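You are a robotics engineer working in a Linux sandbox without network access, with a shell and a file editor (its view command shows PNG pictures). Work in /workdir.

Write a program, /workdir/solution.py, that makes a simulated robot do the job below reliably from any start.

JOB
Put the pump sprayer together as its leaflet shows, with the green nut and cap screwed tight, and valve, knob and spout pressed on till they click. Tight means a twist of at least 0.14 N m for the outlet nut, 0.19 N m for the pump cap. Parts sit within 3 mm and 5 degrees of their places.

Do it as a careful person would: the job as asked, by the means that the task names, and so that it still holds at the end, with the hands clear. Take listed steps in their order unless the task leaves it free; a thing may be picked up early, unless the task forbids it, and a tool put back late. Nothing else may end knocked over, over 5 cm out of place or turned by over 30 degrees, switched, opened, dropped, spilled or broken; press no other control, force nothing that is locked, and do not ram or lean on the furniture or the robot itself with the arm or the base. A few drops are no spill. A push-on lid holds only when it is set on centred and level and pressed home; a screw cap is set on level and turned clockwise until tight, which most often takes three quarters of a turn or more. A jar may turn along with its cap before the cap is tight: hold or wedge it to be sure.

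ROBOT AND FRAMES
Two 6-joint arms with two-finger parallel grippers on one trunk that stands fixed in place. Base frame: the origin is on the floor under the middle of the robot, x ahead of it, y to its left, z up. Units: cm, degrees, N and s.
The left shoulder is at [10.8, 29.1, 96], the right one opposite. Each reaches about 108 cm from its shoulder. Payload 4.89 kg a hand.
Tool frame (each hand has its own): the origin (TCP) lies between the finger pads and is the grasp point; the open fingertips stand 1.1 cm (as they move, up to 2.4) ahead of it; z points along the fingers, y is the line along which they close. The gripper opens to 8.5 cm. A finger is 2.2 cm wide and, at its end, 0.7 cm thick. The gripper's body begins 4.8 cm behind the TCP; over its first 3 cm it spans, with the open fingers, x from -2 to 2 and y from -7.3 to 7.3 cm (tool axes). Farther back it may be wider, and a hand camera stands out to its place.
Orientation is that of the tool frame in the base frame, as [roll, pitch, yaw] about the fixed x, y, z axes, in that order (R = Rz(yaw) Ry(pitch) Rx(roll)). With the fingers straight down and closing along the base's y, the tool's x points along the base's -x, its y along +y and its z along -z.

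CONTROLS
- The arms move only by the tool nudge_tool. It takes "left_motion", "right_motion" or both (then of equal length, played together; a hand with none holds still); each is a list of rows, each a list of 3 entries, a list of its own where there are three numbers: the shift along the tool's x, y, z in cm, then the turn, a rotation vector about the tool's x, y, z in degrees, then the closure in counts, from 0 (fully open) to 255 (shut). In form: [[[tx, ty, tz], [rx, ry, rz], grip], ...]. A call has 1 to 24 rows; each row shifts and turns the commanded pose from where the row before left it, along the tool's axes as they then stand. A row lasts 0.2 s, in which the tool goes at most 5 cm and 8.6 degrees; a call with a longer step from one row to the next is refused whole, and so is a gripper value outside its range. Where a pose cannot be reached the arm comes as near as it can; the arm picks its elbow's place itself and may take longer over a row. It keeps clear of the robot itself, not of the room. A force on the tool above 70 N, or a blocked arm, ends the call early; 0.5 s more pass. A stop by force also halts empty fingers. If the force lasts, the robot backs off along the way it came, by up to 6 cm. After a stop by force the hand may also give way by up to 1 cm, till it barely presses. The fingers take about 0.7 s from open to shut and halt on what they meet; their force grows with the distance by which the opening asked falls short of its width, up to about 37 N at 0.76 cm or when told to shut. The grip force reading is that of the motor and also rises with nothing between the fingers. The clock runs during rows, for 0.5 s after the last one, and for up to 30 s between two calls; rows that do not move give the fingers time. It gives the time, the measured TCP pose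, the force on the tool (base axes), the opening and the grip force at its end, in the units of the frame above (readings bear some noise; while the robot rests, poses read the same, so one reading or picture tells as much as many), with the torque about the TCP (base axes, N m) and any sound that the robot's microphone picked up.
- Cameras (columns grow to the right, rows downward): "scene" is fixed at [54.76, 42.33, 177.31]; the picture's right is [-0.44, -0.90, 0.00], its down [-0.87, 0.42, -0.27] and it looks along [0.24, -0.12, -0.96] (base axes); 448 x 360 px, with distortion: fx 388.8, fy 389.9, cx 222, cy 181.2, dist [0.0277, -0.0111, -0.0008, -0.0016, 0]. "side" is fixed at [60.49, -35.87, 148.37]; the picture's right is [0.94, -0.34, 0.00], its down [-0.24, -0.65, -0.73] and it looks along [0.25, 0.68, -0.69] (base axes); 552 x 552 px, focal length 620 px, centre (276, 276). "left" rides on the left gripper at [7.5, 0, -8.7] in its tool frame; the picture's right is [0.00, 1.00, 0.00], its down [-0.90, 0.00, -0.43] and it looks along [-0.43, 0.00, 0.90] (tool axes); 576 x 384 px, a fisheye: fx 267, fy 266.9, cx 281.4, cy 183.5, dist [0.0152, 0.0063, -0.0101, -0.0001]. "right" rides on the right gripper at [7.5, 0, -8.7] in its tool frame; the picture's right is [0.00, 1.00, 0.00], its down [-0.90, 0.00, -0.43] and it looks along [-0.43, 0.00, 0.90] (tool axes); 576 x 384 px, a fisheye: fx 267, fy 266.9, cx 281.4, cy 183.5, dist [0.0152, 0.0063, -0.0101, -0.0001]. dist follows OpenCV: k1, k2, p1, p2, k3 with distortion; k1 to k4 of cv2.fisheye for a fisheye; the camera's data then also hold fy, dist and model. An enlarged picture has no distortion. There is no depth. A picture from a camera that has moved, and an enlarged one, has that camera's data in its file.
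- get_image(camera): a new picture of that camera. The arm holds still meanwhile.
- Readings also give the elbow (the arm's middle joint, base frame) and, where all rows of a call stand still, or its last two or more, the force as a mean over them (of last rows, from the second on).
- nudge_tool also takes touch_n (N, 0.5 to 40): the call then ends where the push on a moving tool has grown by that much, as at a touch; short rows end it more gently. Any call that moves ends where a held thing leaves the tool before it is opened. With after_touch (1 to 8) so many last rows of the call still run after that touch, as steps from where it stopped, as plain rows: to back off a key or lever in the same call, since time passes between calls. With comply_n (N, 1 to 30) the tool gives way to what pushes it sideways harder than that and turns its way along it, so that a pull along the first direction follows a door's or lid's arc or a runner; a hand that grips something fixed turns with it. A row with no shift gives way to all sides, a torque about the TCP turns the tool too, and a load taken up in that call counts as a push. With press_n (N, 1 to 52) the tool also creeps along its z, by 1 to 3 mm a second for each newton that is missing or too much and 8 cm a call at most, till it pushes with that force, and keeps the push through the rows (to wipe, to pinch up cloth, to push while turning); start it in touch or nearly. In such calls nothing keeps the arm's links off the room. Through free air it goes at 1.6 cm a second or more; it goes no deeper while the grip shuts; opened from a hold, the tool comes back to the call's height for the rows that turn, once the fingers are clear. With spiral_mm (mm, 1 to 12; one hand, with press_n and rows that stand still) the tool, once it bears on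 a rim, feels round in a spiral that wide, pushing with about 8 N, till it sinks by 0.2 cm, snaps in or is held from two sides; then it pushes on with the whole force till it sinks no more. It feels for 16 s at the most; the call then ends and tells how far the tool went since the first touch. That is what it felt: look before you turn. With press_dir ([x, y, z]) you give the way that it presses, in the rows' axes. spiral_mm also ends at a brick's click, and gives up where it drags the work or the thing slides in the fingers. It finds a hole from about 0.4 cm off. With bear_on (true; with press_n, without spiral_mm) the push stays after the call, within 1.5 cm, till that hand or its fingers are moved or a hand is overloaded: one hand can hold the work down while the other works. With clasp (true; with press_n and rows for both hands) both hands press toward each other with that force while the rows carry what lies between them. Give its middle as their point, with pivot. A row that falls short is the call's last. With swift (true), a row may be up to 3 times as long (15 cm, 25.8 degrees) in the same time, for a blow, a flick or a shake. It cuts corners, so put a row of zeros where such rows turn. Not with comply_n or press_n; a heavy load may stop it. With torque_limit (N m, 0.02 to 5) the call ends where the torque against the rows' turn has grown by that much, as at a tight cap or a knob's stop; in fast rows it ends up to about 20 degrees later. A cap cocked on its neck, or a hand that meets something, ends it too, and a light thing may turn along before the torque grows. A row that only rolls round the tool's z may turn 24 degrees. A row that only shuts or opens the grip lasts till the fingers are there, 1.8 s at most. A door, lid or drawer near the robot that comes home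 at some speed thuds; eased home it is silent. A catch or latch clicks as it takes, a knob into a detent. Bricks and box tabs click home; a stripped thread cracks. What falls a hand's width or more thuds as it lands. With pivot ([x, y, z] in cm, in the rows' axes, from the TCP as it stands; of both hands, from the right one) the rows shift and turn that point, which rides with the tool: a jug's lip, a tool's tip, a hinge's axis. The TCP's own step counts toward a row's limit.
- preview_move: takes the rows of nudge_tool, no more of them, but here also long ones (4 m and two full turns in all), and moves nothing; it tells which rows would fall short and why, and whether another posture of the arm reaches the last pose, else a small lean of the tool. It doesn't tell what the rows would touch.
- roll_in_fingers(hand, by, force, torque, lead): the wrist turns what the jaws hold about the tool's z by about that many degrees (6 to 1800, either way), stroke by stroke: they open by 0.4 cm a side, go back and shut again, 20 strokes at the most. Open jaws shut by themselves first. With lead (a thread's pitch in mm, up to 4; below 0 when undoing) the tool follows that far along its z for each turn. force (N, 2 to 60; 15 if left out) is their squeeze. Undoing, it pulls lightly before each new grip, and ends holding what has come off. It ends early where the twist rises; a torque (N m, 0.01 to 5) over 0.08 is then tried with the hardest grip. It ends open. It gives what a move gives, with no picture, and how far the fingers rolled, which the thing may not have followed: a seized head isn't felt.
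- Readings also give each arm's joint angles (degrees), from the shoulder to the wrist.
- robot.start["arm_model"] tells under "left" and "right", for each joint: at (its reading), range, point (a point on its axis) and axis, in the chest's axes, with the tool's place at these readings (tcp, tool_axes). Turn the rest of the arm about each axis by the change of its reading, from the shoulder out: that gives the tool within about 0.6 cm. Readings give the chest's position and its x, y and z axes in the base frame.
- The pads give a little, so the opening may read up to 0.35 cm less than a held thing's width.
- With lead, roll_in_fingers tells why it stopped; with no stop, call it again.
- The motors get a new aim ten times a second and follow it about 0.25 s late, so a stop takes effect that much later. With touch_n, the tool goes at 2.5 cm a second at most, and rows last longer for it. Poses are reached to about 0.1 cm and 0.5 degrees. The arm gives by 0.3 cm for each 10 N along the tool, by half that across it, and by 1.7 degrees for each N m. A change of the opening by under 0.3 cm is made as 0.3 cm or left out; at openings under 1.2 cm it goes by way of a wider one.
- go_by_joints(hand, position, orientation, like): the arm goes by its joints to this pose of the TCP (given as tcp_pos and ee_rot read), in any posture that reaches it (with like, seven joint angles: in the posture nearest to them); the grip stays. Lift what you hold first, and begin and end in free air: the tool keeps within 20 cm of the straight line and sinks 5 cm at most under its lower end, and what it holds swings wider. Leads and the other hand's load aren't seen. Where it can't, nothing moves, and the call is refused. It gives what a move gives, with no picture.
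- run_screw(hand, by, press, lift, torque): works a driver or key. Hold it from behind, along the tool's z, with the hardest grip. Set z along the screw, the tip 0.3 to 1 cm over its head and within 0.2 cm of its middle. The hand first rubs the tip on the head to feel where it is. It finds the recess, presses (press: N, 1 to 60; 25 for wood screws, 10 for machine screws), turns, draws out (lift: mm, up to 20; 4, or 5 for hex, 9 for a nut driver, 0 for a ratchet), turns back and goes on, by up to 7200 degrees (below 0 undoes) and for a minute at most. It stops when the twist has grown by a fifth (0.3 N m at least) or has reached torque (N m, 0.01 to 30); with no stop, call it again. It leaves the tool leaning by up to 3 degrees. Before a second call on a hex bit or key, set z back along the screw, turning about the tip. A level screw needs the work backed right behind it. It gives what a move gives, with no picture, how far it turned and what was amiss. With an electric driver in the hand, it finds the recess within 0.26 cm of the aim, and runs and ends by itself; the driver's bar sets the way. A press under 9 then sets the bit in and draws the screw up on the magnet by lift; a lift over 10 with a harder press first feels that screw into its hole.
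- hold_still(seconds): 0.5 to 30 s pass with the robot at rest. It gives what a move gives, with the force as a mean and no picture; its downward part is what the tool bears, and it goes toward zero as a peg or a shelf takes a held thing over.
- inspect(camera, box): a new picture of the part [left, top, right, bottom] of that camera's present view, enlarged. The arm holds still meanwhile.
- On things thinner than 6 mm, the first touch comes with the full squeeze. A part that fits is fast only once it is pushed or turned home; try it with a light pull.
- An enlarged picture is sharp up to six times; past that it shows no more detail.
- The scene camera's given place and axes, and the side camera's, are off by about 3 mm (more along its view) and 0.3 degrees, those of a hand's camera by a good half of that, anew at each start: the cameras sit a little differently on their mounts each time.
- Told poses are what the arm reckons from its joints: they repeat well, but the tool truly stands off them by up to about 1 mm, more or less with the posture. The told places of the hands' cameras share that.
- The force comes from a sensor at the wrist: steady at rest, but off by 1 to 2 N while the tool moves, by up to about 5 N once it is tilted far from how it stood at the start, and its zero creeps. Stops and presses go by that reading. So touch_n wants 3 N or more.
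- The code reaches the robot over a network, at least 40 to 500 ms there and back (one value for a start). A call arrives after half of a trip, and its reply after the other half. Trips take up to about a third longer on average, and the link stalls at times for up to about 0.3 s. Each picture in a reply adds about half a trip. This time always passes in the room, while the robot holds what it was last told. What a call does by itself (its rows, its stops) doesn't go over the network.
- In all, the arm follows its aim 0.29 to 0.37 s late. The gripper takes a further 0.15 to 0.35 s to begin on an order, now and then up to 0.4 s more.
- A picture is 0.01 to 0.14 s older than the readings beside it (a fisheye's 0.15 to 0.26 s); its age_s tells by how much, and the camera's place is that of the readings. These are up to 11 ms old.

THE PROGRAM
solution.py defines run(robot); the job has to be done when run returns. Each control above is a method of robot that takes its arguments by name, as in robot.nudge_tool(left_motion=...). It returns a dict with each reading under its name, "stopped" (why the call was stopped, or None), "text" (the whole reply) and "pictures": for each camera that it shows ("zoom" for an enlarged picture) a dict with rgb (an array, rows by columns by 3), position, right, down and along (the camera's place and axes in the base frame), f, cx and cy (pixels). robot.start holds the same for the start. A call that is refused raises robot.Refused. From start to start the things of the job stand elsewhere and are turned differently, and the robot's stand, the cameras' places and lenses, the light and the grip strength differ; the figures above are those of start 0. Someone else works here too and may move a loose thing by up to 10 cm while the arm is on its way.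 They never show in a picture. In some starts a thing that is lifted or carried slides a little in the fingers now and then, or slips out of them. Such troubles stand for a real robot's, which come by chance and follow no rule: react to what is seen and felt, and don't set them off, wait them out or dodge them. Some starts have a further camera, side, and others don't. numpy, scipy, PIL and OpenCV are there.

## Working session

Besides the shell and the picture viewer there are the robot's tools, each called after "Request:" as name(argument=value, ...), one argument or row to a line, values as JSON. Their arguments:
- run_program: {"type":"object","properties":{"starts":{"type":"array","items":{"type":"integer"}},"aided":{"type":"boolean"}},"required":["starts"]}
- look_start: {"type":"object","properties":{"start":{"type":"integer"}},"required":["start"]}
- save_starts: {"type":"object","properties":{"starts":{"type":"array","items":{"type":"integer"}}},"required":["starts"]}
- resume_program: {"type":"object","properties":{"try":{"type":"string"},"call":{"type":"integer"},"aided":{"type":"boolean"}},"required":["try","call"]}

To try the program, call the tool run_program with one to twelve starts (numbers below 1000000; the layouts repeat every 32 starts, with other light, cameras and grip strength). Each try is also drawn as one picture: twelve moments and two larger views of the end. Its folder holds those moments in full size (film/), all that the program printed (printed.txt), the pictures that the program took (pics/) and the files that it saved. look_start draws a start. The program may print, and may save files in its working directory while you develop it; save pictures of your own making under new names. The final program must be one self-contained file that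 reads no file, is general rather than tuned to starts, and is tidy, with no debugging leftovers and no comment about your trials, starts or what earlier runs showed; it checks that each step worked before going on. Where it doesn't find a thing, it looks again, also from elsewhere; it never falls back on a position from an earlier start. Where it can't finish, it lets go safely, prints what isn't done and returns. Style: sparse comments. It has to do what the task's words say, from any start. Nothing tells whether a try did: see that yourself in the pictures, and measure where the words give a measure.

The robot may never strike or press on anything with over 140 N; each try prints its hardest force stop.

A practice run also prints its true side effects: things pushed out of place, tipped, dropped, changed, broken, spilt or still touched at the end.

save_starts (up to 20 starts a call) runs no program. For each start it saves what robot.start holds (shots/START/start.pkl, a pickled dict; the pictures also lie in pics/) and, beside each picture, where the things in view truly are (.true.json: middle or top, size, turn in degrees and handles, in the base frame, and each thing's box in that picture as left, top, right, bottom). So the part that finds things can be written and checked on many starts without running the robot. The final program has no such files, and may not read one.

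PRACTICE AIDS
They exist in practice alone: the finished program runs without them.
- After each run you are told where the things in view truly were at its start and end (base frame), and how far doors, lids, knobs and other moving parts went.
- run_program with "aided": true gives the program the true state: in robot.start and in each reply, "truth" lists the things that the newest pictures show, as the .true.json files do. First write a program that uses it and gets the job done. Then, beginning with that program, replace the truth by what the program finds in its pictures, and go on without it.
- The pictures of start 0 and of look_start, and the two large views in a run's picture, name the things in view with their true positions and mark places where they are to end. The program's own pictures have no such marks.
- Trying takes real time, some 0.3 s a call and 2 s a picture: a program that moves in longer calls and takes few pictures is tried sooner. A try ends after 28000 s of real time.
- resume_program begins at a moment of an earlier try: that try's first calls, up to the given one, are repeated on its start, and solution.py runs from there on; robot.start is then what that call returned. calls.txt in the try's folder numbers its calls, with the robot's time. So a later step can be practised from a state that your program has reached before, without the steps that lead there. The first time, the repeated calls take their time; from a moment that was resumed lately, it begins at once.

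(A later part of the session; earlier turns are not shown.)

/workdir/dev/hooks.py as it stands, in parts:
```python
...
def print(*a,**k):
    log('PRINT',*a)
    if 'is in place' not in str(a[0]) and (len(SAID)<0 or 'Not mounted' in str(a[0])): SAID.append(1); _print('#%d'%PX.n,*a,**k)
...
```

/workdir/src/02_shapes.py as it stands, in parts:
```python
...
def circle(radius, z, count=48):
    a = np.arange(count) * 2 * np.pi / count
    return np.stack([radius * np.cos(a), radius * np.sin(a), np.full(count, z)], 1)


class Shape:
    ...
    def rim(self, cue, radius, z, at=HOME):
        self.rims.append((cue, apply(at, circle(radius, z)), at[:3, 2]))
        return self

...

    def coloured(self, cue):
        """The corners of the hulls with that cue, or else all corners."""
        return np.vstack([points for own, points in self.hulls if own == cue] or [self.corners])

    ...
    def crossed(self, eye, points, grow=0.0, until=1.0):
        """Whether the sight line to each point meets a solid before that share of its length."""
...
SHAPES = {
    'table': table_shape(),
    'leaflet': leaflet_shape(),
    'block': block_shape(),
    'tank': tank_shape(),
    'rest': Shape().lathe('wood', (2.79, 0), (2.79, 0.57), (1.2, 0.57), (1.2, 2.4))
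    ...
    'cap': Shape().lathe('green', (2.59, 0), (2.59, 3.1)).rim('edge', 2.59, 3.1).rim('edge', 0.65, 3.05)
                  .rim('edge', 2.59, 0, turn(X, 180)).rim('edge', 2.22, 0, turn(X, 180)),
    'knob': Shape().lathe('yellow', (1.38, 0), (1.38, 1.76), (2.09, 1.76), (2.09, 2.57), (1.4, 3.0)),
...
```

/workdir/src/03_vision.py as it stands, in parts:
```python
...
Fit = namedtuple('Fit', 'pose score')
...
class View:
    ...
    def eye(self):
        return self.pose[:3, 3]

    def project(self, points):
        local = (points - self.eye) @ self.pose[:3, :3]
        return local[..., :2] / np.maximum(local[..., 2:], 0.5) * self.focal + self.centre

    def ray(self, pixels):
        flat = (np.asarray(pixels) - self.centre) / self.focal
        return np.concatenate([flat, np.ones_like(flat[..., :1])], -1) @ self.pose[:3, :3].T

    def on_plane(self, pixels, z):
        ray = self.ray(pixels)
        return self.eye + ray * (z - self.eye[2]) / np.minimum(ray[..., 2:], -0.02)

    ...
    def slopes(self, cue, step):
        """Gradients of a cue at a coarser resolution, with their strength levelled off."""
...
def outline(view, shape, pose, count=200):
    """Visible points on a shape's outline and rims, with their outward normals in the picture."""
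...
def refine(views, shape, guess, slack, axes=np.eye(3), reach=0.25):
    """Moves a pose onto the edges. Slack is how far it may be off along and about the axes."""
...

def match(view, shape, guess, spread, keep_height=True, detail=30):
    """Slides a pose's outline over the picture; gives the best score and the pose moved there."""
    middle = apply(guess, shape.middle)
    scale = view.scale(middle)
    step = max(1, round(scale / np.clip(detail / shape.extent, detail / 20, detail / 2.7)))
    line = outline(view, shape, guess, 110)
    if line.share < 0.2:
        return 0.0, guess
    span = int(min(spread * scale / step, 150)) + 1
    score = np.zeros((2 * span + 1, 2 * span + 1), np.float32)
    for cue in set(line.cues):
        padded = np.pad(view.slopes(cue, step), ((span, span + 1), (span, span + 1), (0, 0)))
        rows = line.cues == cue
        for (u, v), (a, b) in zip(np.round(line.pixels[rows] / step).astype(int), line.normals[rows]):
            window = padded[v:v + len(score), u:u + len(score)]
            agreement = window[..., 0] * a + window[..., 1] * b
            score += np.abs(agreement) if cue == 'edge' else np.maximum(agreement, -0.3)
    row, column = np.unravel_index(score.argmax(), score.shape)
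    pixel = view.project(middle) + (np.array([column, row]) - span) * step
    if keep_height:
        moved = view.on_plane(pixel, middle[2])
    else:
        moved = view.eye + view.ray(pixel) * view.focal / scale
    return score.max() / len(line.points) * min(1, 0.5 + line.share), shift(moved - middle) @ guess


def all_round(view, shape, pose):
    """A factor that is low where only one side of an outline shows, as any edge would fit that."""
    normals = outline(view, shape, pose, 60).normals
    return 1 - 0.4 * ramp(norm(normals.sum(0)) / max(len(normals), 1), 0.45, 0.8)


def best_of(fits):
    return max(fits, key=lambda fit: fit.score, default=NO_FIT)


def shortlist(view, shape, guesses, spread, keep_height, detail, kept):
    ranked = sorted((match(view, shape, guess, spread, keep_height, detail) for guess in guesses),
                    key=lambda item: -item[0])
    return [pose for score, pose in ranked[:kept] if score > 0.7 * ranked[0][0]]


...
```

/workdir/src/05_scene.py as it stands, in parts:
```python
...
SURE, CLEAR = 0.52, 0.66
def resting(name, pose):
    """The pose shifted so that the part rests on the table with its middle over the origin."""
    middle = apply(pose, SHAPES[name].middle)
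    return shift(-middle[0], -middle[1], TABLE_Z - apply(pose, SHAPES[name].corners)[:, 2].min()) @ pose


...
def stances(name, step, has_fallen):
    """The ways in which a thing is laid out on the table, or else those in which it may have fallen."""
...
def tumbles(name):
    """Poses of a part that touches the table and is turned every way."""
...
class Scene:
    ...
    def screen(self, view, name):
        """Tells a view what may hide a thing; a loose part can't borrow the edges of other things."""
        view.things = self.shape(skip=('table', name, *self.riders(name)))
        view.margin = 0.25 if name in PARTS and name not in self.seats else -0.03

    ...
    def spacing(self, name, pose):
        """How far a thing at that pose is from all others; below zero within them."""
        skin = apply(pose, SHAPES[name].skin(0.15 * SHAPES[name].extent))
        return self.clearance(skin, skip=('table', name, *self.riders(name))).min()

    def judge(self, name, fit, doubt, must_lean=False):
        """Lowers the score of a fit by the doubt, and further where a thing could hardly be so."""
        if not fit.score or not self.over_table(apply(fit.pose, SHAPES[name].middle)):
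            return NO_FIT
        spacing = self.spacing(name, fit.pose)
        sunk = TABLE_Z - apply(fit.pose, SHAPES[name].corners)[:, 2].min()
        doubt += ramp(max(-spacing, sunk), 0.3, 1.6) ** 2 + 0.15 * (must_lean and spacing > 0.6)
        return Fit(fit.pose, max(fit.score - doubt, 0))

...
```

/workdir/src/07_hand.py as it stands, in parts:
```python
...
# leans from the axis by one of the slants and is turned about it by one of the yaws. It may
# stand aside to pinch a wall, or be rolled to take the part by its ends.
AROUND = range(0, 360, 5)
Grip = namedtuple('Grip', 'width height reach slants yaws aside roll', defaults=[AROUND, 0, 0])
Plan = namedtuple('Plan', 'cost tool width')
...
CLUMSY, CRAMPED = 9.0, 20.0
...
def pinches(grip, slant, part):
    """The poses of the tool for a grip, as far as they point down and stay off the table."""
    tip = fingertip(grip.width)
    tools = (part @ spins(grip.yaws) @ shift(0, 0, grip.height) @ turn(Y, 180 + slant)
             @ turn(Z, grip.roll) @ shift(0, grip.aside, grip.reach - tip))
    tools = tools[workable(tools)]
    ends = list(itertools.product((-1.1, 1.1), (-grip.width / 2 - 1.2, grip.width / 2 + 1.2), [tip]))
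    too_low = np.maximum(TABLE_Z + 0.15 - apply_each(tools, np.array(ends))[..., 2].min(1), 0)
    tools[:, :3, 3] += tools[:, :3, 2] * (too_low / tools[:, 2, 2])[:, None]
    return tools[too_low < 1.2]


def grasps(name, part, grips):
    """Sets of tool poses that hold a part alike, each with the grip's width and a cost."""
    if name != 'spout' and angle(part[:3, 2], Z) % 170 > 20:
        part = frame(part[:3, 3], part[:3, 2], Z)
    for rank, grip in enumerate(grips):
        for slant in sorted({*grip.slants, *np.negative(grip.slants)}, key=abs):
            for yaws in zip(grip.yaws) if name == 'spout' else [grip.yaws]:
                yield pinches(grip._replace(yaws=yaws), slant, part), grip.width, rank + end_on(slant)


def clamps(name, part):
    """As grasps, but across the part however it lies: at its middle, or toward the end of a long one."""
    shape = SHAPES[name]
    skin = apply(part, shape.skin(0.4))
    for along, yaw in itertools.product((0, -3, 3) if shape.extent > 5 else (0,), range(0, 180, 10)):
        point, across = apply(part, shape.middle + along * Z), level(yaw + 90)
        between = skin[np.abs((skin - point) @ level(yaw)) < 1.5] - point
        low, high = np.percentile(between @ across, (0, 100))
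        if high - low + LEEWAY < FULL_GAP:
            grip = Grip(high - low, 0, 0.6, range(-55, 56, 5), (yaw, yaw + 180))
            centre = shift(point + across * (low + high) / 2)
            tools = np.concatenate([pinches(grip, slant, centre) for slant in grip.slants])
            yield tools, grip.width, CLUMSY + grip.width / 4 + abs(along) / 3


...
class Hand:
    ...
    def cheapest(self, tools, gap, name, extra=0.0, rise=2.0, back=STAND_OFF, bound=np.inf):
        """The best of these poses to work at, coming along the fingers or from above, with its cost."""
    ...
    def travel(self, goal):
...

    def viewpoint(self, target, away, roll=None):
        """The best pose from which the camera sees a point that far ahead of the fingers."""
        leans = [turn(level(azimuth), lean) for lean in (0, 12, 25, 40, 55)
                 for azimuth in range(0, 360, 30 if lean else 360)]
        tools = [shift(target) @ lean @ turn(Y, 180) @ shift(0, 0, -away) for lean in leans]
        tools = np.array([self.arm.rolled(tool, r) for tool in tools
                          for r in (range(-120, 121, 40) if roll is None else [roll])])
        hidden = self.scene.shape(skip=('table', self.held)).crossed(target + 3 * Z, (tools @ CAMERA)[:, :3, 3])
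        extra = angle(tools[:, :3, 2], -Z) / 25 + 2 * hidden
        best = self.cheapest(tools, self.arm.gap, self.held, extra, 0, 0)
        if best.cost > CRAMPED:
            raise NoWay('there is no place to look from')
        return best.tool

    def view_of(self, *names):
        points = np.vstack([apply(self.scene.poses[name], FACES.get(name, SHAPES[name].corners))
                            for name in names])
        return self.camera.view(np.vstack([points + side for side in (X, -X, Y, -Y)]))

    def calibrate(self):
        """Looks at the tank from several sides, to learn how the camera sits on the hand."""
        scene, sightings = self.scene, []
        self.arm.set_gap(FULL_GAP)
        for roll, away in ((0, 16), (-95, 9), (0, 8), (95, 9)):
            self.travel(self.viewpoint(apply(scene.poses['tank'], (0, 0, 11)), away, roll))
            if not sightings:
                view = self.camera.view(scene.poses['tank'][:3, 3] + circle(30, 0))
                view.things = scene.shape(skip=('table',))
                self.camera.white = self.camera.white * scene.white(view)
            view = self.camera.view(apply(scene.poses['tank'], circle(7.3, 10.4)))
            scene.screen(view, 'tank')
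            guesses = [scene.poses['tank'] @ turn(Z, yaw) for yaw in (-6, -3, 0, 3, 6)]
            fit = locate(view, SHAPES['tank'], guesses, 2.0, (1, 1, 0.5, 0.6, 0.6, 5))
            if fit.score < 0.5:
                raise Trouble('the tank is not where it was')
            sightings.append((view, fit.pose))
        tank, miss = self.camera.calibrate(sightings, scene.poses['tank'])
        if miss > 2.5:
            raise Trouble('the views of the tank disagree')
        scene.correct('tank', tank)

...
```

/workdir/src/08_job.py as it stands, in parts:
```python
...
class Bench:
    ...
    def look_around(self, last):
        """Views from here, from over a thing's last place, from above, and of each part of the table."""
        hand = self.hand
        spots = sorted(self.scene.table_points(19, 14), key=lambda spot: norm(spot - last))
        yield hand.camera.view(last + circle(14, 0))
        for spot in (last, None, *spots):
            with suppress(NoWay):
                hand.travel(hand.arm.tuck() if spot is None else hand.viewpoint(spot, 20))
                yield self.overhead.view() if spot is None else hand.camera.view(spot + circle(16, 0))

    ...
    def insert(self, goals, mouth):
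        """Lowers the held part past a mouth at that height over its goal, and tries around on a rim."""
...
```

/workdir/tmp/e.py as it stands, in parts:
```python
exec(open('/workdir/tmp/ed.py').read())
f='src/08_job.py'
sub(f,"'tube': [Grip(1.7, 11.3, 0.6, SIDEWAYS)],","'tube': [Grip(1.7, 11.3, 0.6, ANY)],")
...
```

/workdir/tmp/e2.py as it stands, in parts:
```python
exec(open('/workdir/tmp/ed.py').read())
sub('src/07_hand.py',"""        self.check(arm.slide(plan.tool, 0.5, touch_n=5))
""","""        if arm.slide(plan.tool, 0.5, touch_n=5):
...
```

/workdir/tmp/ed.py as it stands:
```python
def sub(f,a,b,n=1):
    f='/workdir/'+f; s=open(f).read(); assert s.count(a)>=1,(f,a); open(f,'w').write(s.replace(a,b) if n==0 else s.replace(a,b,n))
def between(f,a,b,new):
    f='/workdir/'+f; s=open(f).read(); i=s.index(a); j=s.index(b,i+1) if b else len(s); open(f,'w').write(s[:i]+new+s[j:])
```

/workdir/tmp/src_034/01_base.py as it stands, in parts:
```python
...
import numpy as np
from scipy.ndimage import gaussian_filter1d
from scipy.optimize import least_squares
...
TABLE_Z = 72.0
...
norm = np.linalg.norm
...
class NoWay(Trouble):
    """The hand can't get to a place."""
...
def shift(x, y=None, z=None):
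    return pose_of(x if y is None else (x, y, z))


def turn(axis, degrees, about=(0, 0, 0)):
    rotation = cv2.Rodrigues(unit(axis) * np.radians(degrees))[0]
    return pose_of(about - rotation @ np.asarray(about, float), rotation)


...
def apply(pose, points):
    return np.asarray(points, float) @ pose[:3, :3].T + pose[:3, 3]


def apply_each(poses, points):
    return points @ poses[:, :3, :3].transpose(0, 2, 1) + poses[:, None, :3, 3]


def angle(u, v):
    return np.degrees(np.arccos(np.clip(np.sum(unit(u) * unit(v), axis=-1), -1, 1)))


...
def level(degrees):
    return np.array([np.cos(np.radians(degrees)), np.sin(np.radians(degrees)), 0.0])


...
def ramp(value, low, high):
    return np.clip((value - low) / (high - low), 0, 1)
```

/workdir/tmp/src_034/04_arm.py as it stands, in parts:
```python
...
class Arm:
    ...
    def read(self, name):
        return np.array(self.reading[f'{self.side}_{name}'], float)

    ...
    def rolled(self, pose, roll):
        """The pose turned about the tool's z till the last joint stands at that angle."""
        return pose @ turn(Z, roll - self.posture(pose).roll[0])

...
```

```bash
cd /workdir && cat src/09_steps.py; cat dev/hooks.py dev/e0.py dev/drop.py dev/lib.py; cat build.sh
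```

```text
# ---------------------------------------------------------------- the steps

# Heights over the tank's foot of a part's foot: where it meets what takes it, where the
# hand lets it go, and where it ends.
Place = namedtuple('Place', 'axis mouth loose home')
PLACES = {
    'tube': Place(OUTLET, 12.0, 1.9, 1.2),
    'nut': Place(OUTLET, 13.0, 11.35, 10.72),
    'valve': Place(VALVE_BOSS, 12.0, 10.95, 10.8),
    'ring': Place(HOME, 13.0, 12.85, 10.4),
    'barrel': Place(HOME, 13.0, 4.8, 3.95),
    'plunger': Place(HOME, 13.9, 5.2, 4.8),
    'cap': Place(HOME, 18.5, 12.05, 11.25),
    'knob': Place(HOME, 18.5, 17.2, 17.1),
    'spout': Place(OUTLET @ turn(Z, 180), 14.7, 13.5, 13.4),
}
# The twists at which a part is snug and tight. To run it down, and to tighten it: the height
# of the fingertips on it, and the push that keeps the tank from turning along.
Thread = namedtuple('Thread', 'pitch snug tight grasps pushes')
THREADS = {'nut': Thread(0.32, 0.11, 0.14, (2.5, 2.5), (22, 28)),
           'cap': Thread(0.35, 0.125, 0.19, (2.5, 1.75), (12, 16))}
# the opening of the fingertips that press on a part's top; they spare the spout's button
PRESS_GAPS = {'valve': 0.0, 'knob': 0.0, 'spout': 1.3}


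def on_tank(name, height):
    return PLACES[name].axis @ shift(0, 0, height)


class Job(Bench):
    """Mounts one part after another."""

    def mount(self, name):
        scene, arm, place = self.scene, self.hand.arm, PLACES[name]
        arm.clicked, self.hand.misses = False, []
        for attempt in range(9):
            try:
                if name not in scene.riders('tank') and not self.fell_in(name):
                    self.bring(name)
                if name in THREADS:
                    self.screw(name)
                elif name in PRESS_GAPS and not arm.clicked:
                    self.push_home(name)
                return self.verify(name, place.home, is_fast=name in THREADS or arm.clicked)
            except (Trouble, self.robot.Refused) as trouble:
                if attempt == 8:
                    raise
                print(f'{name}: {trouble}; trying again')
                self.free_hand()

    def fell_in(self, name):
        """Whether a part that was lost over the tank has come down in its place."""
        scene, place = self.scene, PLACES[name]
        if name in scene.poses or norm((scene.last_seen[name] - scene.poses['tank'][:3, 3])[:2]) > 9:
            return False
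        try:
            self.verify(name, place.loose if name in THREADS else place.home)
        except Trouble:
            return False
        return True

    def bring(self, name):
        """Sets a part in its place, and presses it on if it is one that clicks."""
        hand, arm, place = self.hand, self.hand.arm, PLACES[name]
        goals = Goals('tank', on_tank(name, place.loose)[None], np.zeros(1))
        self.fetch(name, goals)
        arm.clicked = False
        self.insert(goals, place.mouth - place.loose)
        if name == 'spout':
            self.aim_nozzle()
        for force in (14, 21, 27):
            if name in PRESS_GAPS and not arm.clicked:
                arm.press(force)
        arm.ease()
        hand.let_go()
        self.scene.seat(name, 'tank', on_tank(name, place.loose if name in THREADS else place.home))

    def aim_nozzle(self):
        hand, scene = self.hand, self.scene
        for _ in range(3):
            scene.put('spout', hand.arm.pose @ hand.hold)
            view = hand.view_of('spout', 'tank')
            if not hand.see_hold(view, (0, -5, 5, -10, 10, -16, 16)) or not self.sight('tank', view):
                return
            error = rotation_between(scene.poses['spout'], scene.poses['tank'] @ PLACES['spout'].axis)[2]
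            if abs(error) < 1.2:
                return
            hand.check(hand.arm.slide(turn(Z, error, hand.foot) @ hand.arm.aim))

    def stroke(self, name, tips, gap, opening):
        """The start and length of the longest free turn about a part, fingertips at that height."""
        hand = self.hand
        point = (self.scene.poses['tank'] @ on_tank(name, tips + fingertip(gap)))[:3, 3]
        tools = np.array([hand.arm.rolled(frame(point, -Z, X), roll) for roll in range(-150, 151, 5)])
        shut, opened = (hand.room(tools, width, (name,)) > 0 for width in (gap, opening))
        effort = hand.effort(tools)
        strokes = [(j - i - effort[i], i, j) for i, j in itertools.combinations(np.flatnonzero(opened), 2)
                   if shut[i:j].all()]
        if not strokes:
            raise Trouble(f'there is no room for the fingers at the {name}')
        _, i, j = max(strokes)
        return tools[i], 5 * (j - i)

    def come_over(self, name, tips, gap, opening):
        """Brings the hand 2 cm over the start of a stroke; gives that start and the length."""
        hand, scene = self.hand, self.scene
        hand.arm.set_gap(opening)
        for _ in range(5):
            tank = scene.poses['tank']
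            tool, span = self.stroke(name, tips, gap, opening)
            hand.travel(shift(0, 0, 2) @ tool)
            if not self.sight('tank'):
                self.find('tank')
            elif near(scene.poses['tank'], tank, 0.8, 8):
                tool = scene.poses['tank'] @ inv(tank) @ tool
                hand.check(hand.arm.slide(shift(0, 0, 2) @ tool))
                return tool, span
        raise Trouble('the tank cannot be made out')

    def screw(self, name):
        """Runs a part down its thread stroke by stroke, and tightens it."""
        hand, arm, thread = self.hand, self.hand.arm, THREADS[name]
        width, is_snug, more = MOUNTING_GRIPS[name][0].width, False, 0
        for _ in range(20):
            foot = self.scene.seats[name][1][2, 3]
            tool, span = self.come_over(name, foot + thread.grasps[is_snug], width, width + 0.7)
            hand.check(arm.slide(tool, 0.45, touch_n=5))
            zero = arm.read('torque')[2]
            arm.set_gap(0)
            if abs(arm.gap - width + 0.1) > 0.5:
                hand.let_go(width)
                self.verify(name, foot)
                continue
            height = arm.pose[2, 3]
            if is_snug:
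                went, torque = self.tighten(thread, min(span, 40), zero, thread.pushes[1] + more)
            else:
                went, torque = self.run_down(thread, span, zero)
            has_slid = arm.pose[2, 3] < height - 0.3
            arm.ease()
            arm.set_gap(width + 0.7)
            hand.check(arm.lift(2))
            foot = max(PLACES[name].home, foot - thread.pitch * went / 360)
            self.scene.seat(name, 'tank', on_tank(name, foot))
            if torque > (1.15 if more else 1.35) * thread.tight:
                return
            if is_snug and torque > thread.snug:
                more = np.clip(more + (-2.5 if has_slid else 4), -4, 16)
            is_snug = int(torque >= thread.snug)
        raise Trouble(f'the {name} does not get tight')

    def run_down(self, thread, span, zero):
        arm, went = self.hand.arm, 0
        arm.press(thread.pushes[0])
        while went < span - 4:
            limit = max(0.03, thread.snug - arm.read('torque')[2] + zero)
            step, stopped = arm.wind(min(33, span - went), thread.pushes[0], torque_limit=limit)
            went += step
            if stopped or arm.read('torque')[2] - zero > thread.snug - 0.02:
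                return went, thread.snug
        return went, 0.0

    def tighten(self, thread, span, zero, push):
        """Turns by small steps till the twist is ample or rises no more; gives turn and twist."""
        arm, torques = self.hand.arm, [0.0, 0.0]
        arm.press(push)
        while 5 * (len(torques) - 1) <= span and torques[-1] < thread.tight + 0.1:
            arm.wind(5, push)
            torques.append(arm.read('torque')[2] - zero)
            if 1.35 * thread.tight < max(torques) < max(torques[:-2]) + 0.015:
                break
        return 5 * (len(torques) - 2), max(torques)

    def push_home(self, name):
        """Presses on a part's top with the fingertips till it clicks."""
        arm, gap = self.hand.arm, PRESS_GAPS[name]
        top = PLACES[name].loose + SHAPES[name].corners[:, 2].max()
        self.come_over(name, top + 0.3, gap, gap)
        arm.lift(-3.2, 0.45, touch_n=4)
        for force in (25, 35, 45):
            if not arm.clicked:
                arm.press(force)
        arm.ease()
        self.hand.check(arm.lift(STAND_OFF))
        if not arm.clicked:
            self.verify(name, PLACES[name].loose)
            raise Trouble(f'the {name} does not click')

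    def verify(self, name, height, is_fast=False):
        """Makes sure that a part is seen in its place; one that isn't, and isn't fast, counts as lost."""
        hand, scene = self.hand, self.scene
        scene.seat(name, 'tank', on_tank(name, height))
        play = 0.2 if name == 'ring' else 0.04
        for roll in (None, 0, -100, 100):
            if roll is not None:
                hand.travel(hand.viewpoint(scene.middle(name) * [1, 1, 0] + (TABLE_Z + 15) * Z, 11, roll))
            view = hand.view_of('tank', name)
            if not self.sight('tank', view):
                self.find('tank')
                continue
            scene.screen(view, name)
            seat = scene.poses[name]
            fit = best_of(refine([view], SHAPES[name], seat @ turn(Z, yaw), (play, play, 0.2, 1, 1, 5), reach=0.2 + play)
                          for yaw in ((0, -6, 6) if name == 'spout' else (0,)))
            if fit.score > 0.3 and near(fit.pose, seat, 0.26 + play, 5):
                return
        if not is_fast:
            scene.lose(name, scene.middle(name))
        raise Trouble(f'the {name} is not seen in its place')

    def stand_clear(self):
        if self.hand:
            self.free_hand()
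            self.hand.travel(self.hand.arm.tuck())


def run(robot):
    job, left = Job(robot), list(PARTS)
    try:
        job.prepare()
        while left:
            job.mount(left[0])
            print(f'The {left.pop(0)} is in place.')
    except (Trouble, Lost, robot.Refused) as trouble:
        print(f'Not mounted: {", ".join(left)}. The reason: {trouble}.')
    try:
        job.stand_clear()
    except (Trouble, Lost, robot.Refused) as trouble:
        print(f'The hand may not be clear: {trouble}.')

# ======== dev hooks
import pickle, base64, os, traceback, time
np.set_printoptions(precision=2,suppress=True,linewidth=170)
_print=print
LOGF=[None]; SAID=[]
def wr(*a):
    if LOGF[0] is None: LOGF[0]=open('log.txt','w')
    _print(*a,file=LOGF[0],flush=True)
def log(*a): wr('#%d t%.0f'%(PX.n,PX.t),*a)
def print(*a,**k):
    log('PRINT',*a)
    if 'is in place' not in str(a[0]) and (len(SAID)<0 or 'Not mounted' in str(a[0])): SAID.append(1); _print('#%d'%PX.n,*a,**k)
class Proxy:
    def __init__(s,rb,n=0): s.rb=rb; s.n=n; s.start=rb.start; s.Refused=rb.Refused; s.truth={}; s.t=0; s.note(rb.start)
    def note(s,r):
        for t in r.get('truth',[]) or []:
            k=t['name'].split()[-1]; o=s.truth.get(k)
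            s.truth[k]=dict(t,n=s.n)
    def __getattr__(s,k):
        f=getattr(s.rb,k)
        def g(**kw):
            r=f(**kw); s.n+=1; s.t=r.get('t',s.t); s.note(r)
            extra=[l for l in r.get('text','').split('\n') if l.split(':')[0] not in r and not l.startswith(('left_','right_','chest'))] if k not in('inspect','get_image') else []
            if r.get('stopped') or extra or r.get('heard'): wr('   #%d t%.0f %s: %s %s %s'%(s.n,s.t,k,(r.get('stopped') or '').split('; the commanded')[0].replace('the force on the tool changed by as much as was asked','touch').replace('stopped in ',''),r.get('heard') or '',' '.join(extra)[:260]))
            return r
        return g
PX=None; SHOT=[0]; JOB=[None]
def tr(name):
    t=PX.truth.get(name)
    return '' if not t else 'truth@%d %s tilt %s yaw %s'%(t['n'],t['centre'],t.get('tilt'),t.get('yaw'))
def draw(view, items, scale=1):
    im=np.clip(view.rgb[...,::-1],0,255).astype(np.uint8).copy()
    for shape,pose in items:
        if pose is None: continue
        for p in outline(view,shape,pose,160).pixels:
            cv2.circle(im,(int(p[0]*16),int(p[1]*16)),9,(255,0,255),-1,cv2.LINE_AA,4)
    return im
def flat(s): return dict(s.__dict__,members=[(flat(m),a) for m,a in s.members])
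def shape_name(shape): return next((k for k,v in SHAPES.items() if v is shape or shape.members and v is shape.members[0][0]),'work')
def dump(view,shape,f,g,args,kind='fit',axes=np.eye(3)):
    name=shape_name(shape)
    SHOT[0]+=1; tag='v%04d_%02d_%s'%(PX.n,SHOT[0]%100,name)
    cv2.imwrite(tag+'.jpg',draw(view,[(shape,f.pose)]),[cv2.IMWRITE_JPEG_QUALITY,80])
    pickle.dump((dict(view.__dict__,cache={},rgb=cv2.imencode('.jpg',np.clip(view.rgb,0,255).astype(np.uint8),[cv2.IMWRITE_JPEG_QUALITY,97])[1],robot=flat(view.robot),things=flat(view.things)),name,flat(shape),*args,f.pose),open(tag+'.pkl','wb'))
    if f.pose is not None: log('  '+kind,tag,'%.2f'%f.score,'d',(apply(f.pose,shape.middle)-apply(g,shape.middle))@axes,'r',(g[:3,:3]@rotation_between(g,f.pose)@axes).round(1))
    else: log('  '+kind,tag,'none')
_locate,_refine=locate,refine
QUIET=[0]; DEPTH=[0]
def locate(view,shape,guesses,spread,slack,axes=np.eye(3),keep_height=True):
    DEPTH[0]+=1
    try: f=_locate(view,shape,guesses,spread,slack,axes,keep_height)
    finally: DEPTH[0]-=1
    if view.size[0]<700 and not QUIET[0]:
        dump(view,shape,f,guesses[len(guesses)//2] if len(guesses)>10 else guesses[0],(guesses,spread,slack,axes,keep_height),'fit',axes)
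    return f
_free=locate_freely
def locate_freely(view,shape,guesses,spread):
    QUIET[0]+=1; DEPTH[0]+=1; t=time.process_time()
    try: f=_free(view,shape,guesses,spread)
    finally: QUIET[0]-=1; DEPTH[0]-=1
    if not QUIET[0]: dump(view,shape,f,guesses[0],(guesses[:1],spread,0,0,0),'FREE %.0fs'%(time.process_time()-t))
    return f
def refine(views,shape,guess,slack,*a,**k):
    f=_refine(views,shape,guess,slack,*a,**k)
    if not DEPTH[0]: dump(views[0],shape,f,guess,([guess],0,slack,np.eye(3),True),'VERIFY')
    return f
def save_state(tag,job):
    h=job.hand
    st=dict(n=PX.n,scene=dict(job.scene.__dict__),white=job.overhead.white,side=h.arm.side,cam=(h.camera.white,h.camera.mount),tag=tag,
            held=(h.held,h.hold,h.width),arms=[(a.aim,a.closure,a.first_heading,a.clicked) for a in job.arms],
            start={k:v for k,v in PX.start.items() if k in('arm_model','chest position')},
            lens={k:(p['f'],p['cx'],p['cy'],p['rgb'].shape) for k,p in PX.start['pictures'].items()})
    pickle.dump(st,open('state_%s.pkl'%tag,'wb')); log('saved',tag)
def load_state(robot,blob,cls):
    global PX
    st=pickle.loads(base64.b64decode(blob))
    PX=Proxy(robot,st['n']); s=dict(robot.start); s.update(st['start'])
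    if 'left_tcp_pos' not in s: s.update(robot.hold_still(seconds=0.5)); PX.n+=1
    s['pictures']={k:dict(f=f,cx=cx,cy=cy,rgb=np.zeros(sh,np.uint8)) for k,(f,cx,cy,sh) in st['lens'].items()}
    PX.start=s; job=cls(PX)
    for a,v in zip(job.arms,st['arms']): a.aim,a.closure,a.first_heading,a.clicked=v
    job.scene.__dict__.update(st['scene'])
    job.overhead.white=st['white']
    job.hand=h=Hand(PX,job.arms[st['side']=='right'],job.scene); h.camera.white,h.camera.mount=st['cam']; h.held,h.hold,h.width=st['held']
    job.tag=st['tag']
    return job

def wrapm(cls,name,after=None,before=None):
    f=getattr(cls,name)
    def g(s,*a,**k):
        if before: before(s,*a,**k)
        t=time.process_time(); r=f(s,*a,**k)
        if after: after(s,r,time.process_time()-t,*a,**k)
        return r
    setattr(cls,name,g)
def in_tank(sc,p): return apply(inv(sc.poses['tank']),p)
wrapm(Bench,'choose',lambda s,r,t,name,goals: log('plan',name,round(r[0].cost,2),*(() if r[0].tool is None else ('mount' if r[1] is goals else 'any' if not r[1] else 'up' if r[1].poses[0][2,2]>.9 else 'lie','' if r[2] else 'CLAMP','tilt',round(angle(r[0].tool[:3,2],-Z)),'roll',round(s.hand.arm.posture(r[0].tool).roll[0]))),'cpu %.1f'%t))
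wrapm(Hand,'take',lambda s,r,t,name,plan,*a: log('took',name,s.arm.gap,plan.width,s.arm.read('grip_force'),s.arm.read('force')),lambda s,name,*a: log('take',name,s.scene.middle(name),'tilt %.0f'%angle(s.scene.poses[name][:3,2],Z),tr(name)))
wrapm(Bench,'find',lambda s,r,t,name: log('found',s.scene.middle(name),s.scene.poses[name][:3,2],tr(name),'cpu %.1f'%t),lambda s,name: print('FIND',name))
wrapm(Bench,'blocker',lambda s,r,t,name,*a: print('MAKE ROOM',name,r,'cpu %.0f'%t))
wrapm(Bench,'study',None,lambda s,name: print('STUDY',name))
wrapm(Hand,'lower',lambda s,r,t,d: log('lowered to',in_tank(s.scene,s.foot),s.arm.read('force')),lambda s,d: log('lower from',in_tank(s.scene,s.foot),tr(s.held)))
wrapm(Arm,'press',lambda s,r,t,f: log('press',f,s.read('force'),'tips %.2f'%(s.pose[2,3]-72-fingertip(s.gap))))
wrapm(Arm,'wind',lambda s,r,t,d,f,**k: log('wind %.0f'%r[0],'F',s.read('force').round(),'T %.2f'%s.read('torque')[2],'tips %.2f'%(s.pose[2,3]-72-fingertip(s.gap)),'gap',s.gap))
wrapm(Job,'tighten',lambda s,r,t,*a: print('tighten',a[1],a[3],'%.2f'%a[2],'-> %d %.2f'%r))
wrapm(Job,'mount',lambda s,r,t,name: (log('done',name,'cpu %.0f'%t,tr(name),tr('tank')),save_state(name,s)))
wrapm(Bench,'survey',lambda s,r,t: log('survey cpu %.0f'%t,{k:(s.scene.middle(k)[:2]-PX.truth[k]['centre'][:2]).round(1).tolist() if k in s.scene.poses and k in PX.truth else k in s.scene.poses for k in THINGS}))
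wrapm(Bench,'prepare',lambda s,r,t: (log('mount',s.hand.camera.mount),save_state('cal',s)))
wrapm(Bench,'free_hand',None,lambda s: log('free_hand',s.hand.held))
_search=Scene.search
def search(s,view,name,*a,**k):
    QUIET[0]+=1; t=time.process_time()
    try: f=_search(s,view,name,*a,**k)
    finally: QUIET[0]-=1
    if JOB[0] and JOB[0].hand: dump(view,s.whole(name),f,f.pose if f.pose is not None else HOME,(dict(s.__dict__),0,0,0,0),'SEARCH %.1fs'%(time.process_time()-t))
    return f
Scene.search=search
_T=Trouble.__init__
NT=[0]
def _init(s,*a):
    _T(s,*a); NT[0]+=1
    if NT[0]>24 or PX.t>3000: print('Not mounted: DEV LIMIT'); raise SystemExit
    log('TROUBLE',*a,'<',' '.join(f.name for f in traceback.extract_stack()[-9:-1] if f.name!='g'))
Trouble.__init__=_init
_run=run; _Job=Job
def begin(robot):
    global PX
    if 'BLOB' in globals(): j=load_state(robot,BLOB,_Job)
    else: PX=Proxy(robot); j=_Job(PX); j.tag=None
    JOB[0]=j
    return j
def run(robot):
    global Job
    j=begin(robot)
    if j.tag:
        j.prepare=lambda: None
        done=PARTS[:PARTS.index(j.tag)+1] if j.tag in PARTS else ()
        m=j.mount; j.mount=lambda name: None if name in done else m(name)
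    Job=lambda robot: j
    try: _run(PX)
    except SystemExit: pass
    _print('real cpu %.0f'%time.process_time())
def photo(j,tag):
    h,sc=j.hand,j.scene
    v=h.camera.view(apply(sc.poses['tank'],np.vstack([circle(6.5,10),circle(3,19)])))
    cv2.imwrite('p_%s.jpg'%tag,draw(v,[])); return v

# ======== dev: induced drops
import random
_travel=Hand.travel; DROPPED=set(); RND=[None]
def travel(s,goal):
    if RND[0] is None:
        RND[0]=random.Random(int(s.scene.poses['block'][0,3]*10)//3+DROPSEED); s.dropset=set(RND[0].sample(PARTS,NDROP)) if NDROP else set(DROPS); _print('DROPS',sorted(s.dropset))
    r=RND[0]
    if s.held in s.dropset and s.held not in DROPPED and distance(s.arm.aim,goal)>4 and r.random()<(0.5 if s.held in('nut','valve','spout') else 1):
        follow=s.arm.follow
        def cut(path,**k):
            del s.arm.follow
            follow(path[:max(1,round(len(path)*r.uniform(0.1,1.0)))])
            DROPPED.add(s.held); print('DROP',s.held,s.foot.round(0))
            s.arm.set_gap(s.width+0.8); s.arm.set_gap(0)
            return 'the held thing left the tool'
        s.arm.follow=cut
    try: _travel(s,goal)
    finally: s.arm.__dict__.pop('follow',None)
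Hand.travel=travel
import glob,sys,pickle,json,os,time
sys.path[:0]=['/workdir','/workdir/dev']
for f in sorted(glob.glob('/workdir/src/*.py'))+['/workdir/dev/dbg.py']: exec(compile(open(f).read(),f,'exec'))
from mont import mont
from util import load
np.set_printoptions(precision=2,suppress=True,linewidth=160)
def offline(path):
    st=pickle.load(open(path,'rb'))
    class RB: pass
    rb=RB(); rb.start=dict(st['start'],pictures={k:dict(f=f,cx=cx,cy=cy,rgb=np.zeros(sh,np.uint8)) for k,(f,cx,cy,sh) in st['lens'].items()})
    for s,(aim,c,*_) in zip(('left','right'),st['arms']):
        rb.start.update({s+'_tcp_pos':aim[:3,3],s+'_ee_rot':Rotation.from_matrix(aim[:3,:3]).as_euler('xyz',degrees=True),s+'_finger_gap':8.5*(1-c/255)})
    j=Job(rb); j.scene.__dict__.update(st['scene'])
    for a,v in zip(j.arms,st['arms']): a.first_heading=v[2]
    j.hand=h=Hand(rb,j.arms[st['side']=='right'],j.scene); h.held,h.hold,h.width=st['held']
    return j,h,j.scene
def unflat(d):
    s=Shape(); s.__dict__.update(d); s.members=[(unflat(m),a) for m,a in d['members']]; return s
def shot(path):
    d,name,shape,*args,pose=pickle.load(open(path,'rb'))
    v=View.__new__(View); v.margin=-.03; v.__dict__.update(d); v.rgb=cv2.imdecode(d['rgb'],1).astype(np.float32); v.robot,v.things=unflat(d['robot']),unflat(d['things'])
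    return v,name,unflat(shape),args,pose
def draw(view, items):
    im=np.clip(view.rgb[...,::-1],0,255).astype(np.uint8).copy()
    for shape,pose in items:
        if pose is None: continue
        for p in outline(view,shape,pose,160).pixels:
            cv2.circle(im,(int(p[0]*16),int(p[1]*16)),9,(255,0,255),-1,cv2.LINE_AA,4)
    return im
#!/bin/bash
# usage: build.sh [dev files...]  -> solution.py
cd /workdir; cat src/*.py "$@" > solution.py; python3 -m py_compile solution.py && wc -l solution.py
```

```bash
cd /workdir && cp -r src tmp/src_036 && cat tmp/ed.py && cat > tmp/e1.py <<'EOF'
import sys; sys.path.insert(0,'tmp')
from ed import *
f='src/03_vision.py'
between(f,"def match(view, shape","def all_round(", '''def sweep(view, shape, guess, spread, density):
    """Slides a pose's outline over the picture; gives the scores, and the pixels for each step."""
    scale = view.scale(apply(guess, shape.middle))
    step = max(1, round(scale / density))
    line = outline(view, shape, guess, 110)
    if line.share < 0.2:
        return np.zeros((1, 1)), step
    span = int(min(spread * scale / step, 150)) + 1
    score = np.zeros((2 * span + 1, 2 * span + 1), np.float32)
    for cue in set(line.cues):
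        padded = np.pad(view.slopes(cue, step), ((span, span + 1), (span, span + 1), (0, 0)))
        rows = line.cues == cue
        for (u, v), (a, b) in zip(np.round(line.pixels[rows] / step).astype(int), line.normals[rows]):
            window = padded[v:v + len(score), u:u + len(score)]
            agreement = window[..., 0] * a + window[..., 1] * b
            score += np.abs(agreement) if cue == 'edge' else np.maximum(agreement, -0.3)
    return score / len(line.points) * min(1, 0.5 + line.share), step


def match(views, shape, guess, spread, keep_height=True, detail=30):
    """The best score that a pose gets within that spread, and the pose moved there."""
    middle, density = apply(guess, shape.middle), detail / np.clip(shape.extent, 2.7, 20)
    sweeps = [(view, *sweep(view, shape, guess, spread, density)) for view in views]
    if len(views) == 1:
        view, score, step = sweeps[0]
        cell = np.array(np.unravel_index(score.argmax(), score.shape)[::-1]) - len(score) // 2
        pixel = view.project(middle) + cell * step
        if keep_height:
            moved = view.on_plane(pixel, middle[2])
        else:
            moved = view.eye + view.ray(pixel) * view.focal / view.scale(middle)
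        return score.max(), shift(moved - middle) @ guess
    span = int(spread * density) + 1
    steps = np.arange(-span, span + 1) / density
    rises = [0] if keep_height else steps[steps > min(TABLE_Z - shape.lowest(guess), 0) - 0.3]
    moves, total = np.stack(np.meshgrid(steps, steps, rises), -1).reshape(-1, 3), 0
    for view, score, step in sweeps:
        cells = (view.project(middle + moves) - view.project(middle)) / step + len(score) // 2
        total += np.maximum(map_coordinates(score, cells.T[::-1], order=1), 0.2) / len(views)
    return total.max(), shift(moves[total.argmax()]) @ guess


''')
between(f,"def shortlist(view","@@END", '''def shortlist(views, shape, guesses, spread, keep_height, detail, kept):
    ranked = sorted((match(views, shape, guess, spread, keep_height, detail) for guess in guesses),
                    key=lambda item: -item[0])
    return [pose for score, pose in ranked[:kept] if score > 0.7 * ranked[0][0]]


def locate(views, shape, guesses, spread, slack, axes=np.eye(3), keep_height=True):
    """The best fit of a shape within that spread of any of the guesses."""
    for detail, kept in ((30, 8), (75, 3)):
        guesses = shortlist(views, shape, guesses, spread, keep_height, detail, kept)
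        spread = min(spread, 0.12 * shape.extent)
    fits = [refine(views, shape, guess, slack, axes, max(0.25, 0.03 * shape.extent)) for guess in guesses]
    return best_of(Fit(pose, (support + match(views, shape, pose, 0, keep_height, 75)[0]) / 2
                       * max(all_round(view, shape, pose) for view in views))
                   for pose, support in fits if support)


def locate_freely(views, shape, guesses, spread):
    """As locate, for a part that may stand at any slant."""
    def above_table(pose):
        sight = apply(pose, shape.middle) - views[0].eye
        return shift(sight / sight[2] * max(TABLE_Z - shape.lowest(pose), 0)) @ pose

    slack, keep_height = (1, 1, 0.6, 10, 10, 10), len(views) == 1
    poses = shortlist(views, shape, map(above_table, guesses), spread, keep_height, 16, 20 + len(guesses) // 20)
    for reach in (0.5, 0.3):
        fits = [refine(views, shape, pose, slack, reach=reach) for pose in poses]
        poses = [above_table(fit.pose) for fit in fits if fit.score]
        poses = shortlist(views, shape, poses, 0.3, keep_height, 30, 8 + len(poses) // 5)
    return locate(views, shape, poses, 0.3, slack, keep_height=keep_height)
''') if False else None
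s=open(f).read(); i=s.index("def shortlist(view")
s=s[:i]+'''def shortlist(views, shape, guesses, spread, keep_height, detail, kept):
    ranked = sorted((match(views, shape, guess, spread, keep_height, detail) for guess in guesses),
                    key=lambda item: -item[0])
    return [pose for score, pose in ranked[:kept] if score > 0.7 * ranked[0][0]]


def locate(views, shape, guesses, spread, slack, axes=np.eye(3), keep_height=True):
    """The best fit of a shape within that spread of any of the guesses."""
    for detail, kept in ((30, 8), (75, 3)):
        guesses = shortlist(views, shape, guesses, spread, keep_height, detail, kept)
        spread = min(spread, 0.12 * shape.extent)
    fits = [refine(views, shape, guess, slack, axes, max(0.25, 0.03 * shape.extent)) for guess in guesses]
    return best_of(Fit(pose, (support + match(views, shape, pose, 0, keep_height, 75)[0]) / 2
                       * max(all_round(view, shape, pose) for view in views))
                   for pose, support in fits if support)


def locate_freely(views, shape, guesses, spread):
    """As locate, for a part that may stand at any slant."""
    def above_table(pose):
        sight = apply(pose, shape.middle) - views[0].eye
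        return shift(sight / sight[2] * max(TABLE_Z - shape.lowest(pose), 0)) @ pose

    slack, keep_height = (1, 1, 0.6, 10, 10, 10), len(views) == 1
    poses = shortlist(views, shape, map(above_table, guesses), spread, keep_height, 16, 20 + len(guesses) // 20)
    for reach in (0.5, 0.3):
        fits = [refine(views, shape, pose, slack, reach=reach) for pose in poses]
        poses = [above_table(fit.pose) for fit in fits if fit.score]
        poses = shortlist(views, shape, poses, 0.3, keep_height, 30, 8 + len(poses) // 5)
    return locate(views, shape, poses, 0.3, slack, keep_height=keep_height)
'''
open(f,'w').write(s)
sub('src/01_base.py',"import gaussian_filter1d","import gaussian_filter1d, map_coordinates")
f='src/02_shapes.py'
sub(f,'''    def coloured(self, cue):''','''    def lowest(self, pose):
        return apply(pose, self.corners)[:, 2].min()

    def coloured(self, cue):''')
sub(f,".rim('edge', 2.22, 0, turn(X, 180))",".rim('dark', 2.1, 0, turn(X, 180))")
f='src/05_scene.py'
sub(f,"TABLE_Z - apply(pose, SHAPES[name].corners)[:, 2].min()) @ pose","TABLE_Z - SHAPES[name].lowest(pose)) @ pose")
sub(f,"TABLE_Z - apply(fit.pose, SHAPES[name].corners)[:, 2].min()","TABLE_Z - SHAPES[name].lowest(fit.pose)")
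for f in ('src/05_scene.py','src/07_hand.py','src/08_job.py'):
    s=open(f).read().replace("locate(view,","locate([view],").replace("locate_freely(view,","locate_freely([view],"); open(f,'w').write(s)
f='src/05_scene.py'
open(f,'a').write('''
    def examine(self, views, name, point):
        """The best fit of a part near a point in views from several sides, whichever way it lies."""
        shape = SHAPES[name]
        spread = 1.5 + 0.5 * shape.extent
        for view in views:
            self.screen(view, name)
        guesses = [shift(point * [1, 1, 0]) @ pose for pose in stances(name, 6, False) + stances(name, 6, True)]
        best = self.judge(name, locate(views, shape, guesses, spread, (1, 1, 0.05, 0.5, 0.5, 7)), 0)
        if best.score < CLEAR or self.spacing(name, best.pose) < 0.8:
            guesses = [shift(point - apply(pose, shape.middle)) @ pose for pose in tumbles(name)]
            best = best_of([best, self.judge(name, locate_freely(views, shape, guesses, spread), 0.02)])
        return best
''')
f='src/07_hand.py'
sub(f,'''# stand aside to pinch a wall, or be rolled to take the part by its ends.
''','''# stand aside to pinch a wall, be rolled to take the part by its ends, and give way to the table.
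''')
sub(f,"'width height reach slants yaws aside roll', defaults=[AROUND, 0, 0])","'width height reach slants yaws aside roll give', defaults=[AROUND, 0, 0, 0.5])")
between(f,"    too_low = np.maximum(","def grasps(",'''    back = np.maximum(TABLE_Z + 0.15 - apply_each(tools, np.array(ends))[..., 2].min(1), 0) / -tools[:, 2, 2]
    tools[:, :3, 3] -= tools[:, :3, 2] * back[:, None]
    return tools[back < grip.give]


''')
sub(f,"(yaw, yaw + 180))","(yaw, yaw + 180), give=1.7)")
between(f,"    def viewpoint(self","    def view_of(",'''    def viewpoint(self, target, aways, roll=None, sights=(), skip=None):
        """The best pose to see a point from, that far ahead of the fingers, and away from earlier sights."""
        leans = [turn(level(azimuth), lean) for lean in (0, 12, 25, 40, 55)
                 for azimuth in range(0, 360, 30 if lean else 360)]
        tools = [shift(target) @ lean @ turn(Y, 180) @ shift(0, 0, -away) for lean in leans for away in aways]
        tools = np.array([self.arm.rolled(tool, r) for tool in tools
                          for r in (range(-120, 121, 40) if roll is None else [roll])])
        eyes, things = (tools @ CAMERA)[:, :3, 3], self.scene.shape(skip=('table', self.held, skip))
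        hidden = [things.crossed(target + offset, eyes) for offset in (3 * Z, *circle(1.5, 0.5, 3))]
        extra = (angle(tools[:, :3, 2], -Z) / 25 + np.dot((2, 1, 1, 1), hidden) + norm(eyes - target, axis=1) / 20
                 + sum(5 * ramp(angle(eyes - target, sight), 55, 0) for sight in sights))
        best = self.cheapest(tools, self.arm.gap, self.held, extra, 0, 0)
        if best.cost > CRAMPED:
            raise NoWay('there is no place to look from')
        return best.tool

    def views_around(self, name, point, radius):
        """Views of a part at that point from three sides."""
        views = []
        for _ in range(3):
            self.travel(self.viewpoint(point, (11, 18), sights=[view.eye - point for view in views], skip=name))
            views.append(self.camera.view(point + np.vstack([circle(radius, 0), radius * Z / 2])))
        return views

''')
sub(f,"(0, 0, 11)), away, roll))","(0, 0, 11)), [away], roll))")
f='src/08_job.py'
sub(f,"hand.viewpoint(spot, 20)","hand.viewpoint(spot, [20])")
sub('src/09_steps.py',"* Z, 11, roll))","* Z, [11], roll))")
EOF
python3 tmp/e1.py && grep -n "viewpoint" src/*.py | head; grep -h " fit v" runs/03[45]_start*/log.txt | awk '{n=$4; sub(/v[0-9]+_[0-9]+_/,"",n); print n,$5}' | python3 -c "
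import sys,collections,numpy as np
d=collections.defaultdict(list)
for l in sys.stdin:
    a,b=l.split()
    if b!='none': d[a].append(float(b))
for k,v in d.items(): print(k,len(v),np.percentile(v,[5,15,30,50,80]).round(2))
"
```

```text
def sub(f,a,b,n=1):
    f='/workdir/'+f; s=open(f).read(); assert s.count(a)>=1,(f,a); open(f,'w').write(s.replace(a,b) if n==0 else s.replace(a,b,n))
def between(f,a,b,new):
    f='/workdir/'+f; s=open(f).read(); i=s.index(a); j=s.index(b,i+1) if b else len(s); open(f,'w').write(s[:i]+new+s[j:])
src/07_hand.py:178:    def viewpoint(self, target, aways, roll=None, sights=(), skip=None):
src/07_hand.py:198:            self.travel(self.viewpoint(point, (11, 18), sights=[view.eye - point for view in views], skip=name))
src/07_hand.py:212:            self.travel(self.viewpoint(apply(scene.poses['tank'], (0, 0, 11)), [away], roll))
src/08_job.py:90:                hand.travel(hand.arm.tuck() if spot is None else hand.viewpoint(spot, [20]))
src/08_job.py:150:            hand.travel(hand.viewpoint(scene.middle(name), 9))
src/09_steps.py:198:                hand.travel(hand.viewpoint(scene.middle(name) * [1, 1, 0] + (TABLE_Z + 15) * Z, [11], roll))
barrel 19 [0.61 0.66 0.67 0.69 0.8 ]
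block 9 [0.65 0.67 0.73 0.77 0.86]
plunger 12 [0.57 0.66 0.72 0.76 0.81]
tank 118 [0.66 0.69 0.71 0.74 0.81]
cap 8 [0.77 0.8  0.82 0.84 0.87]
knob 8 [0.81 0.86 0.89 0.9  0.92]
spout 18 [0.51 0.6  0.7  0.78 0.89]
rest 4 [0.7  0.74 0.8  0.81 0.81]
tube 18 [0.23 0.24 0.7  0.72 0.85]
nut 15 [0.74 0.74 0.76 0.79 0.81]
valve 18 [0.43 0.45 0.69 0.76 0.93]
ring 10 [0.35 0.73 0.79 0.81 0.83]
```

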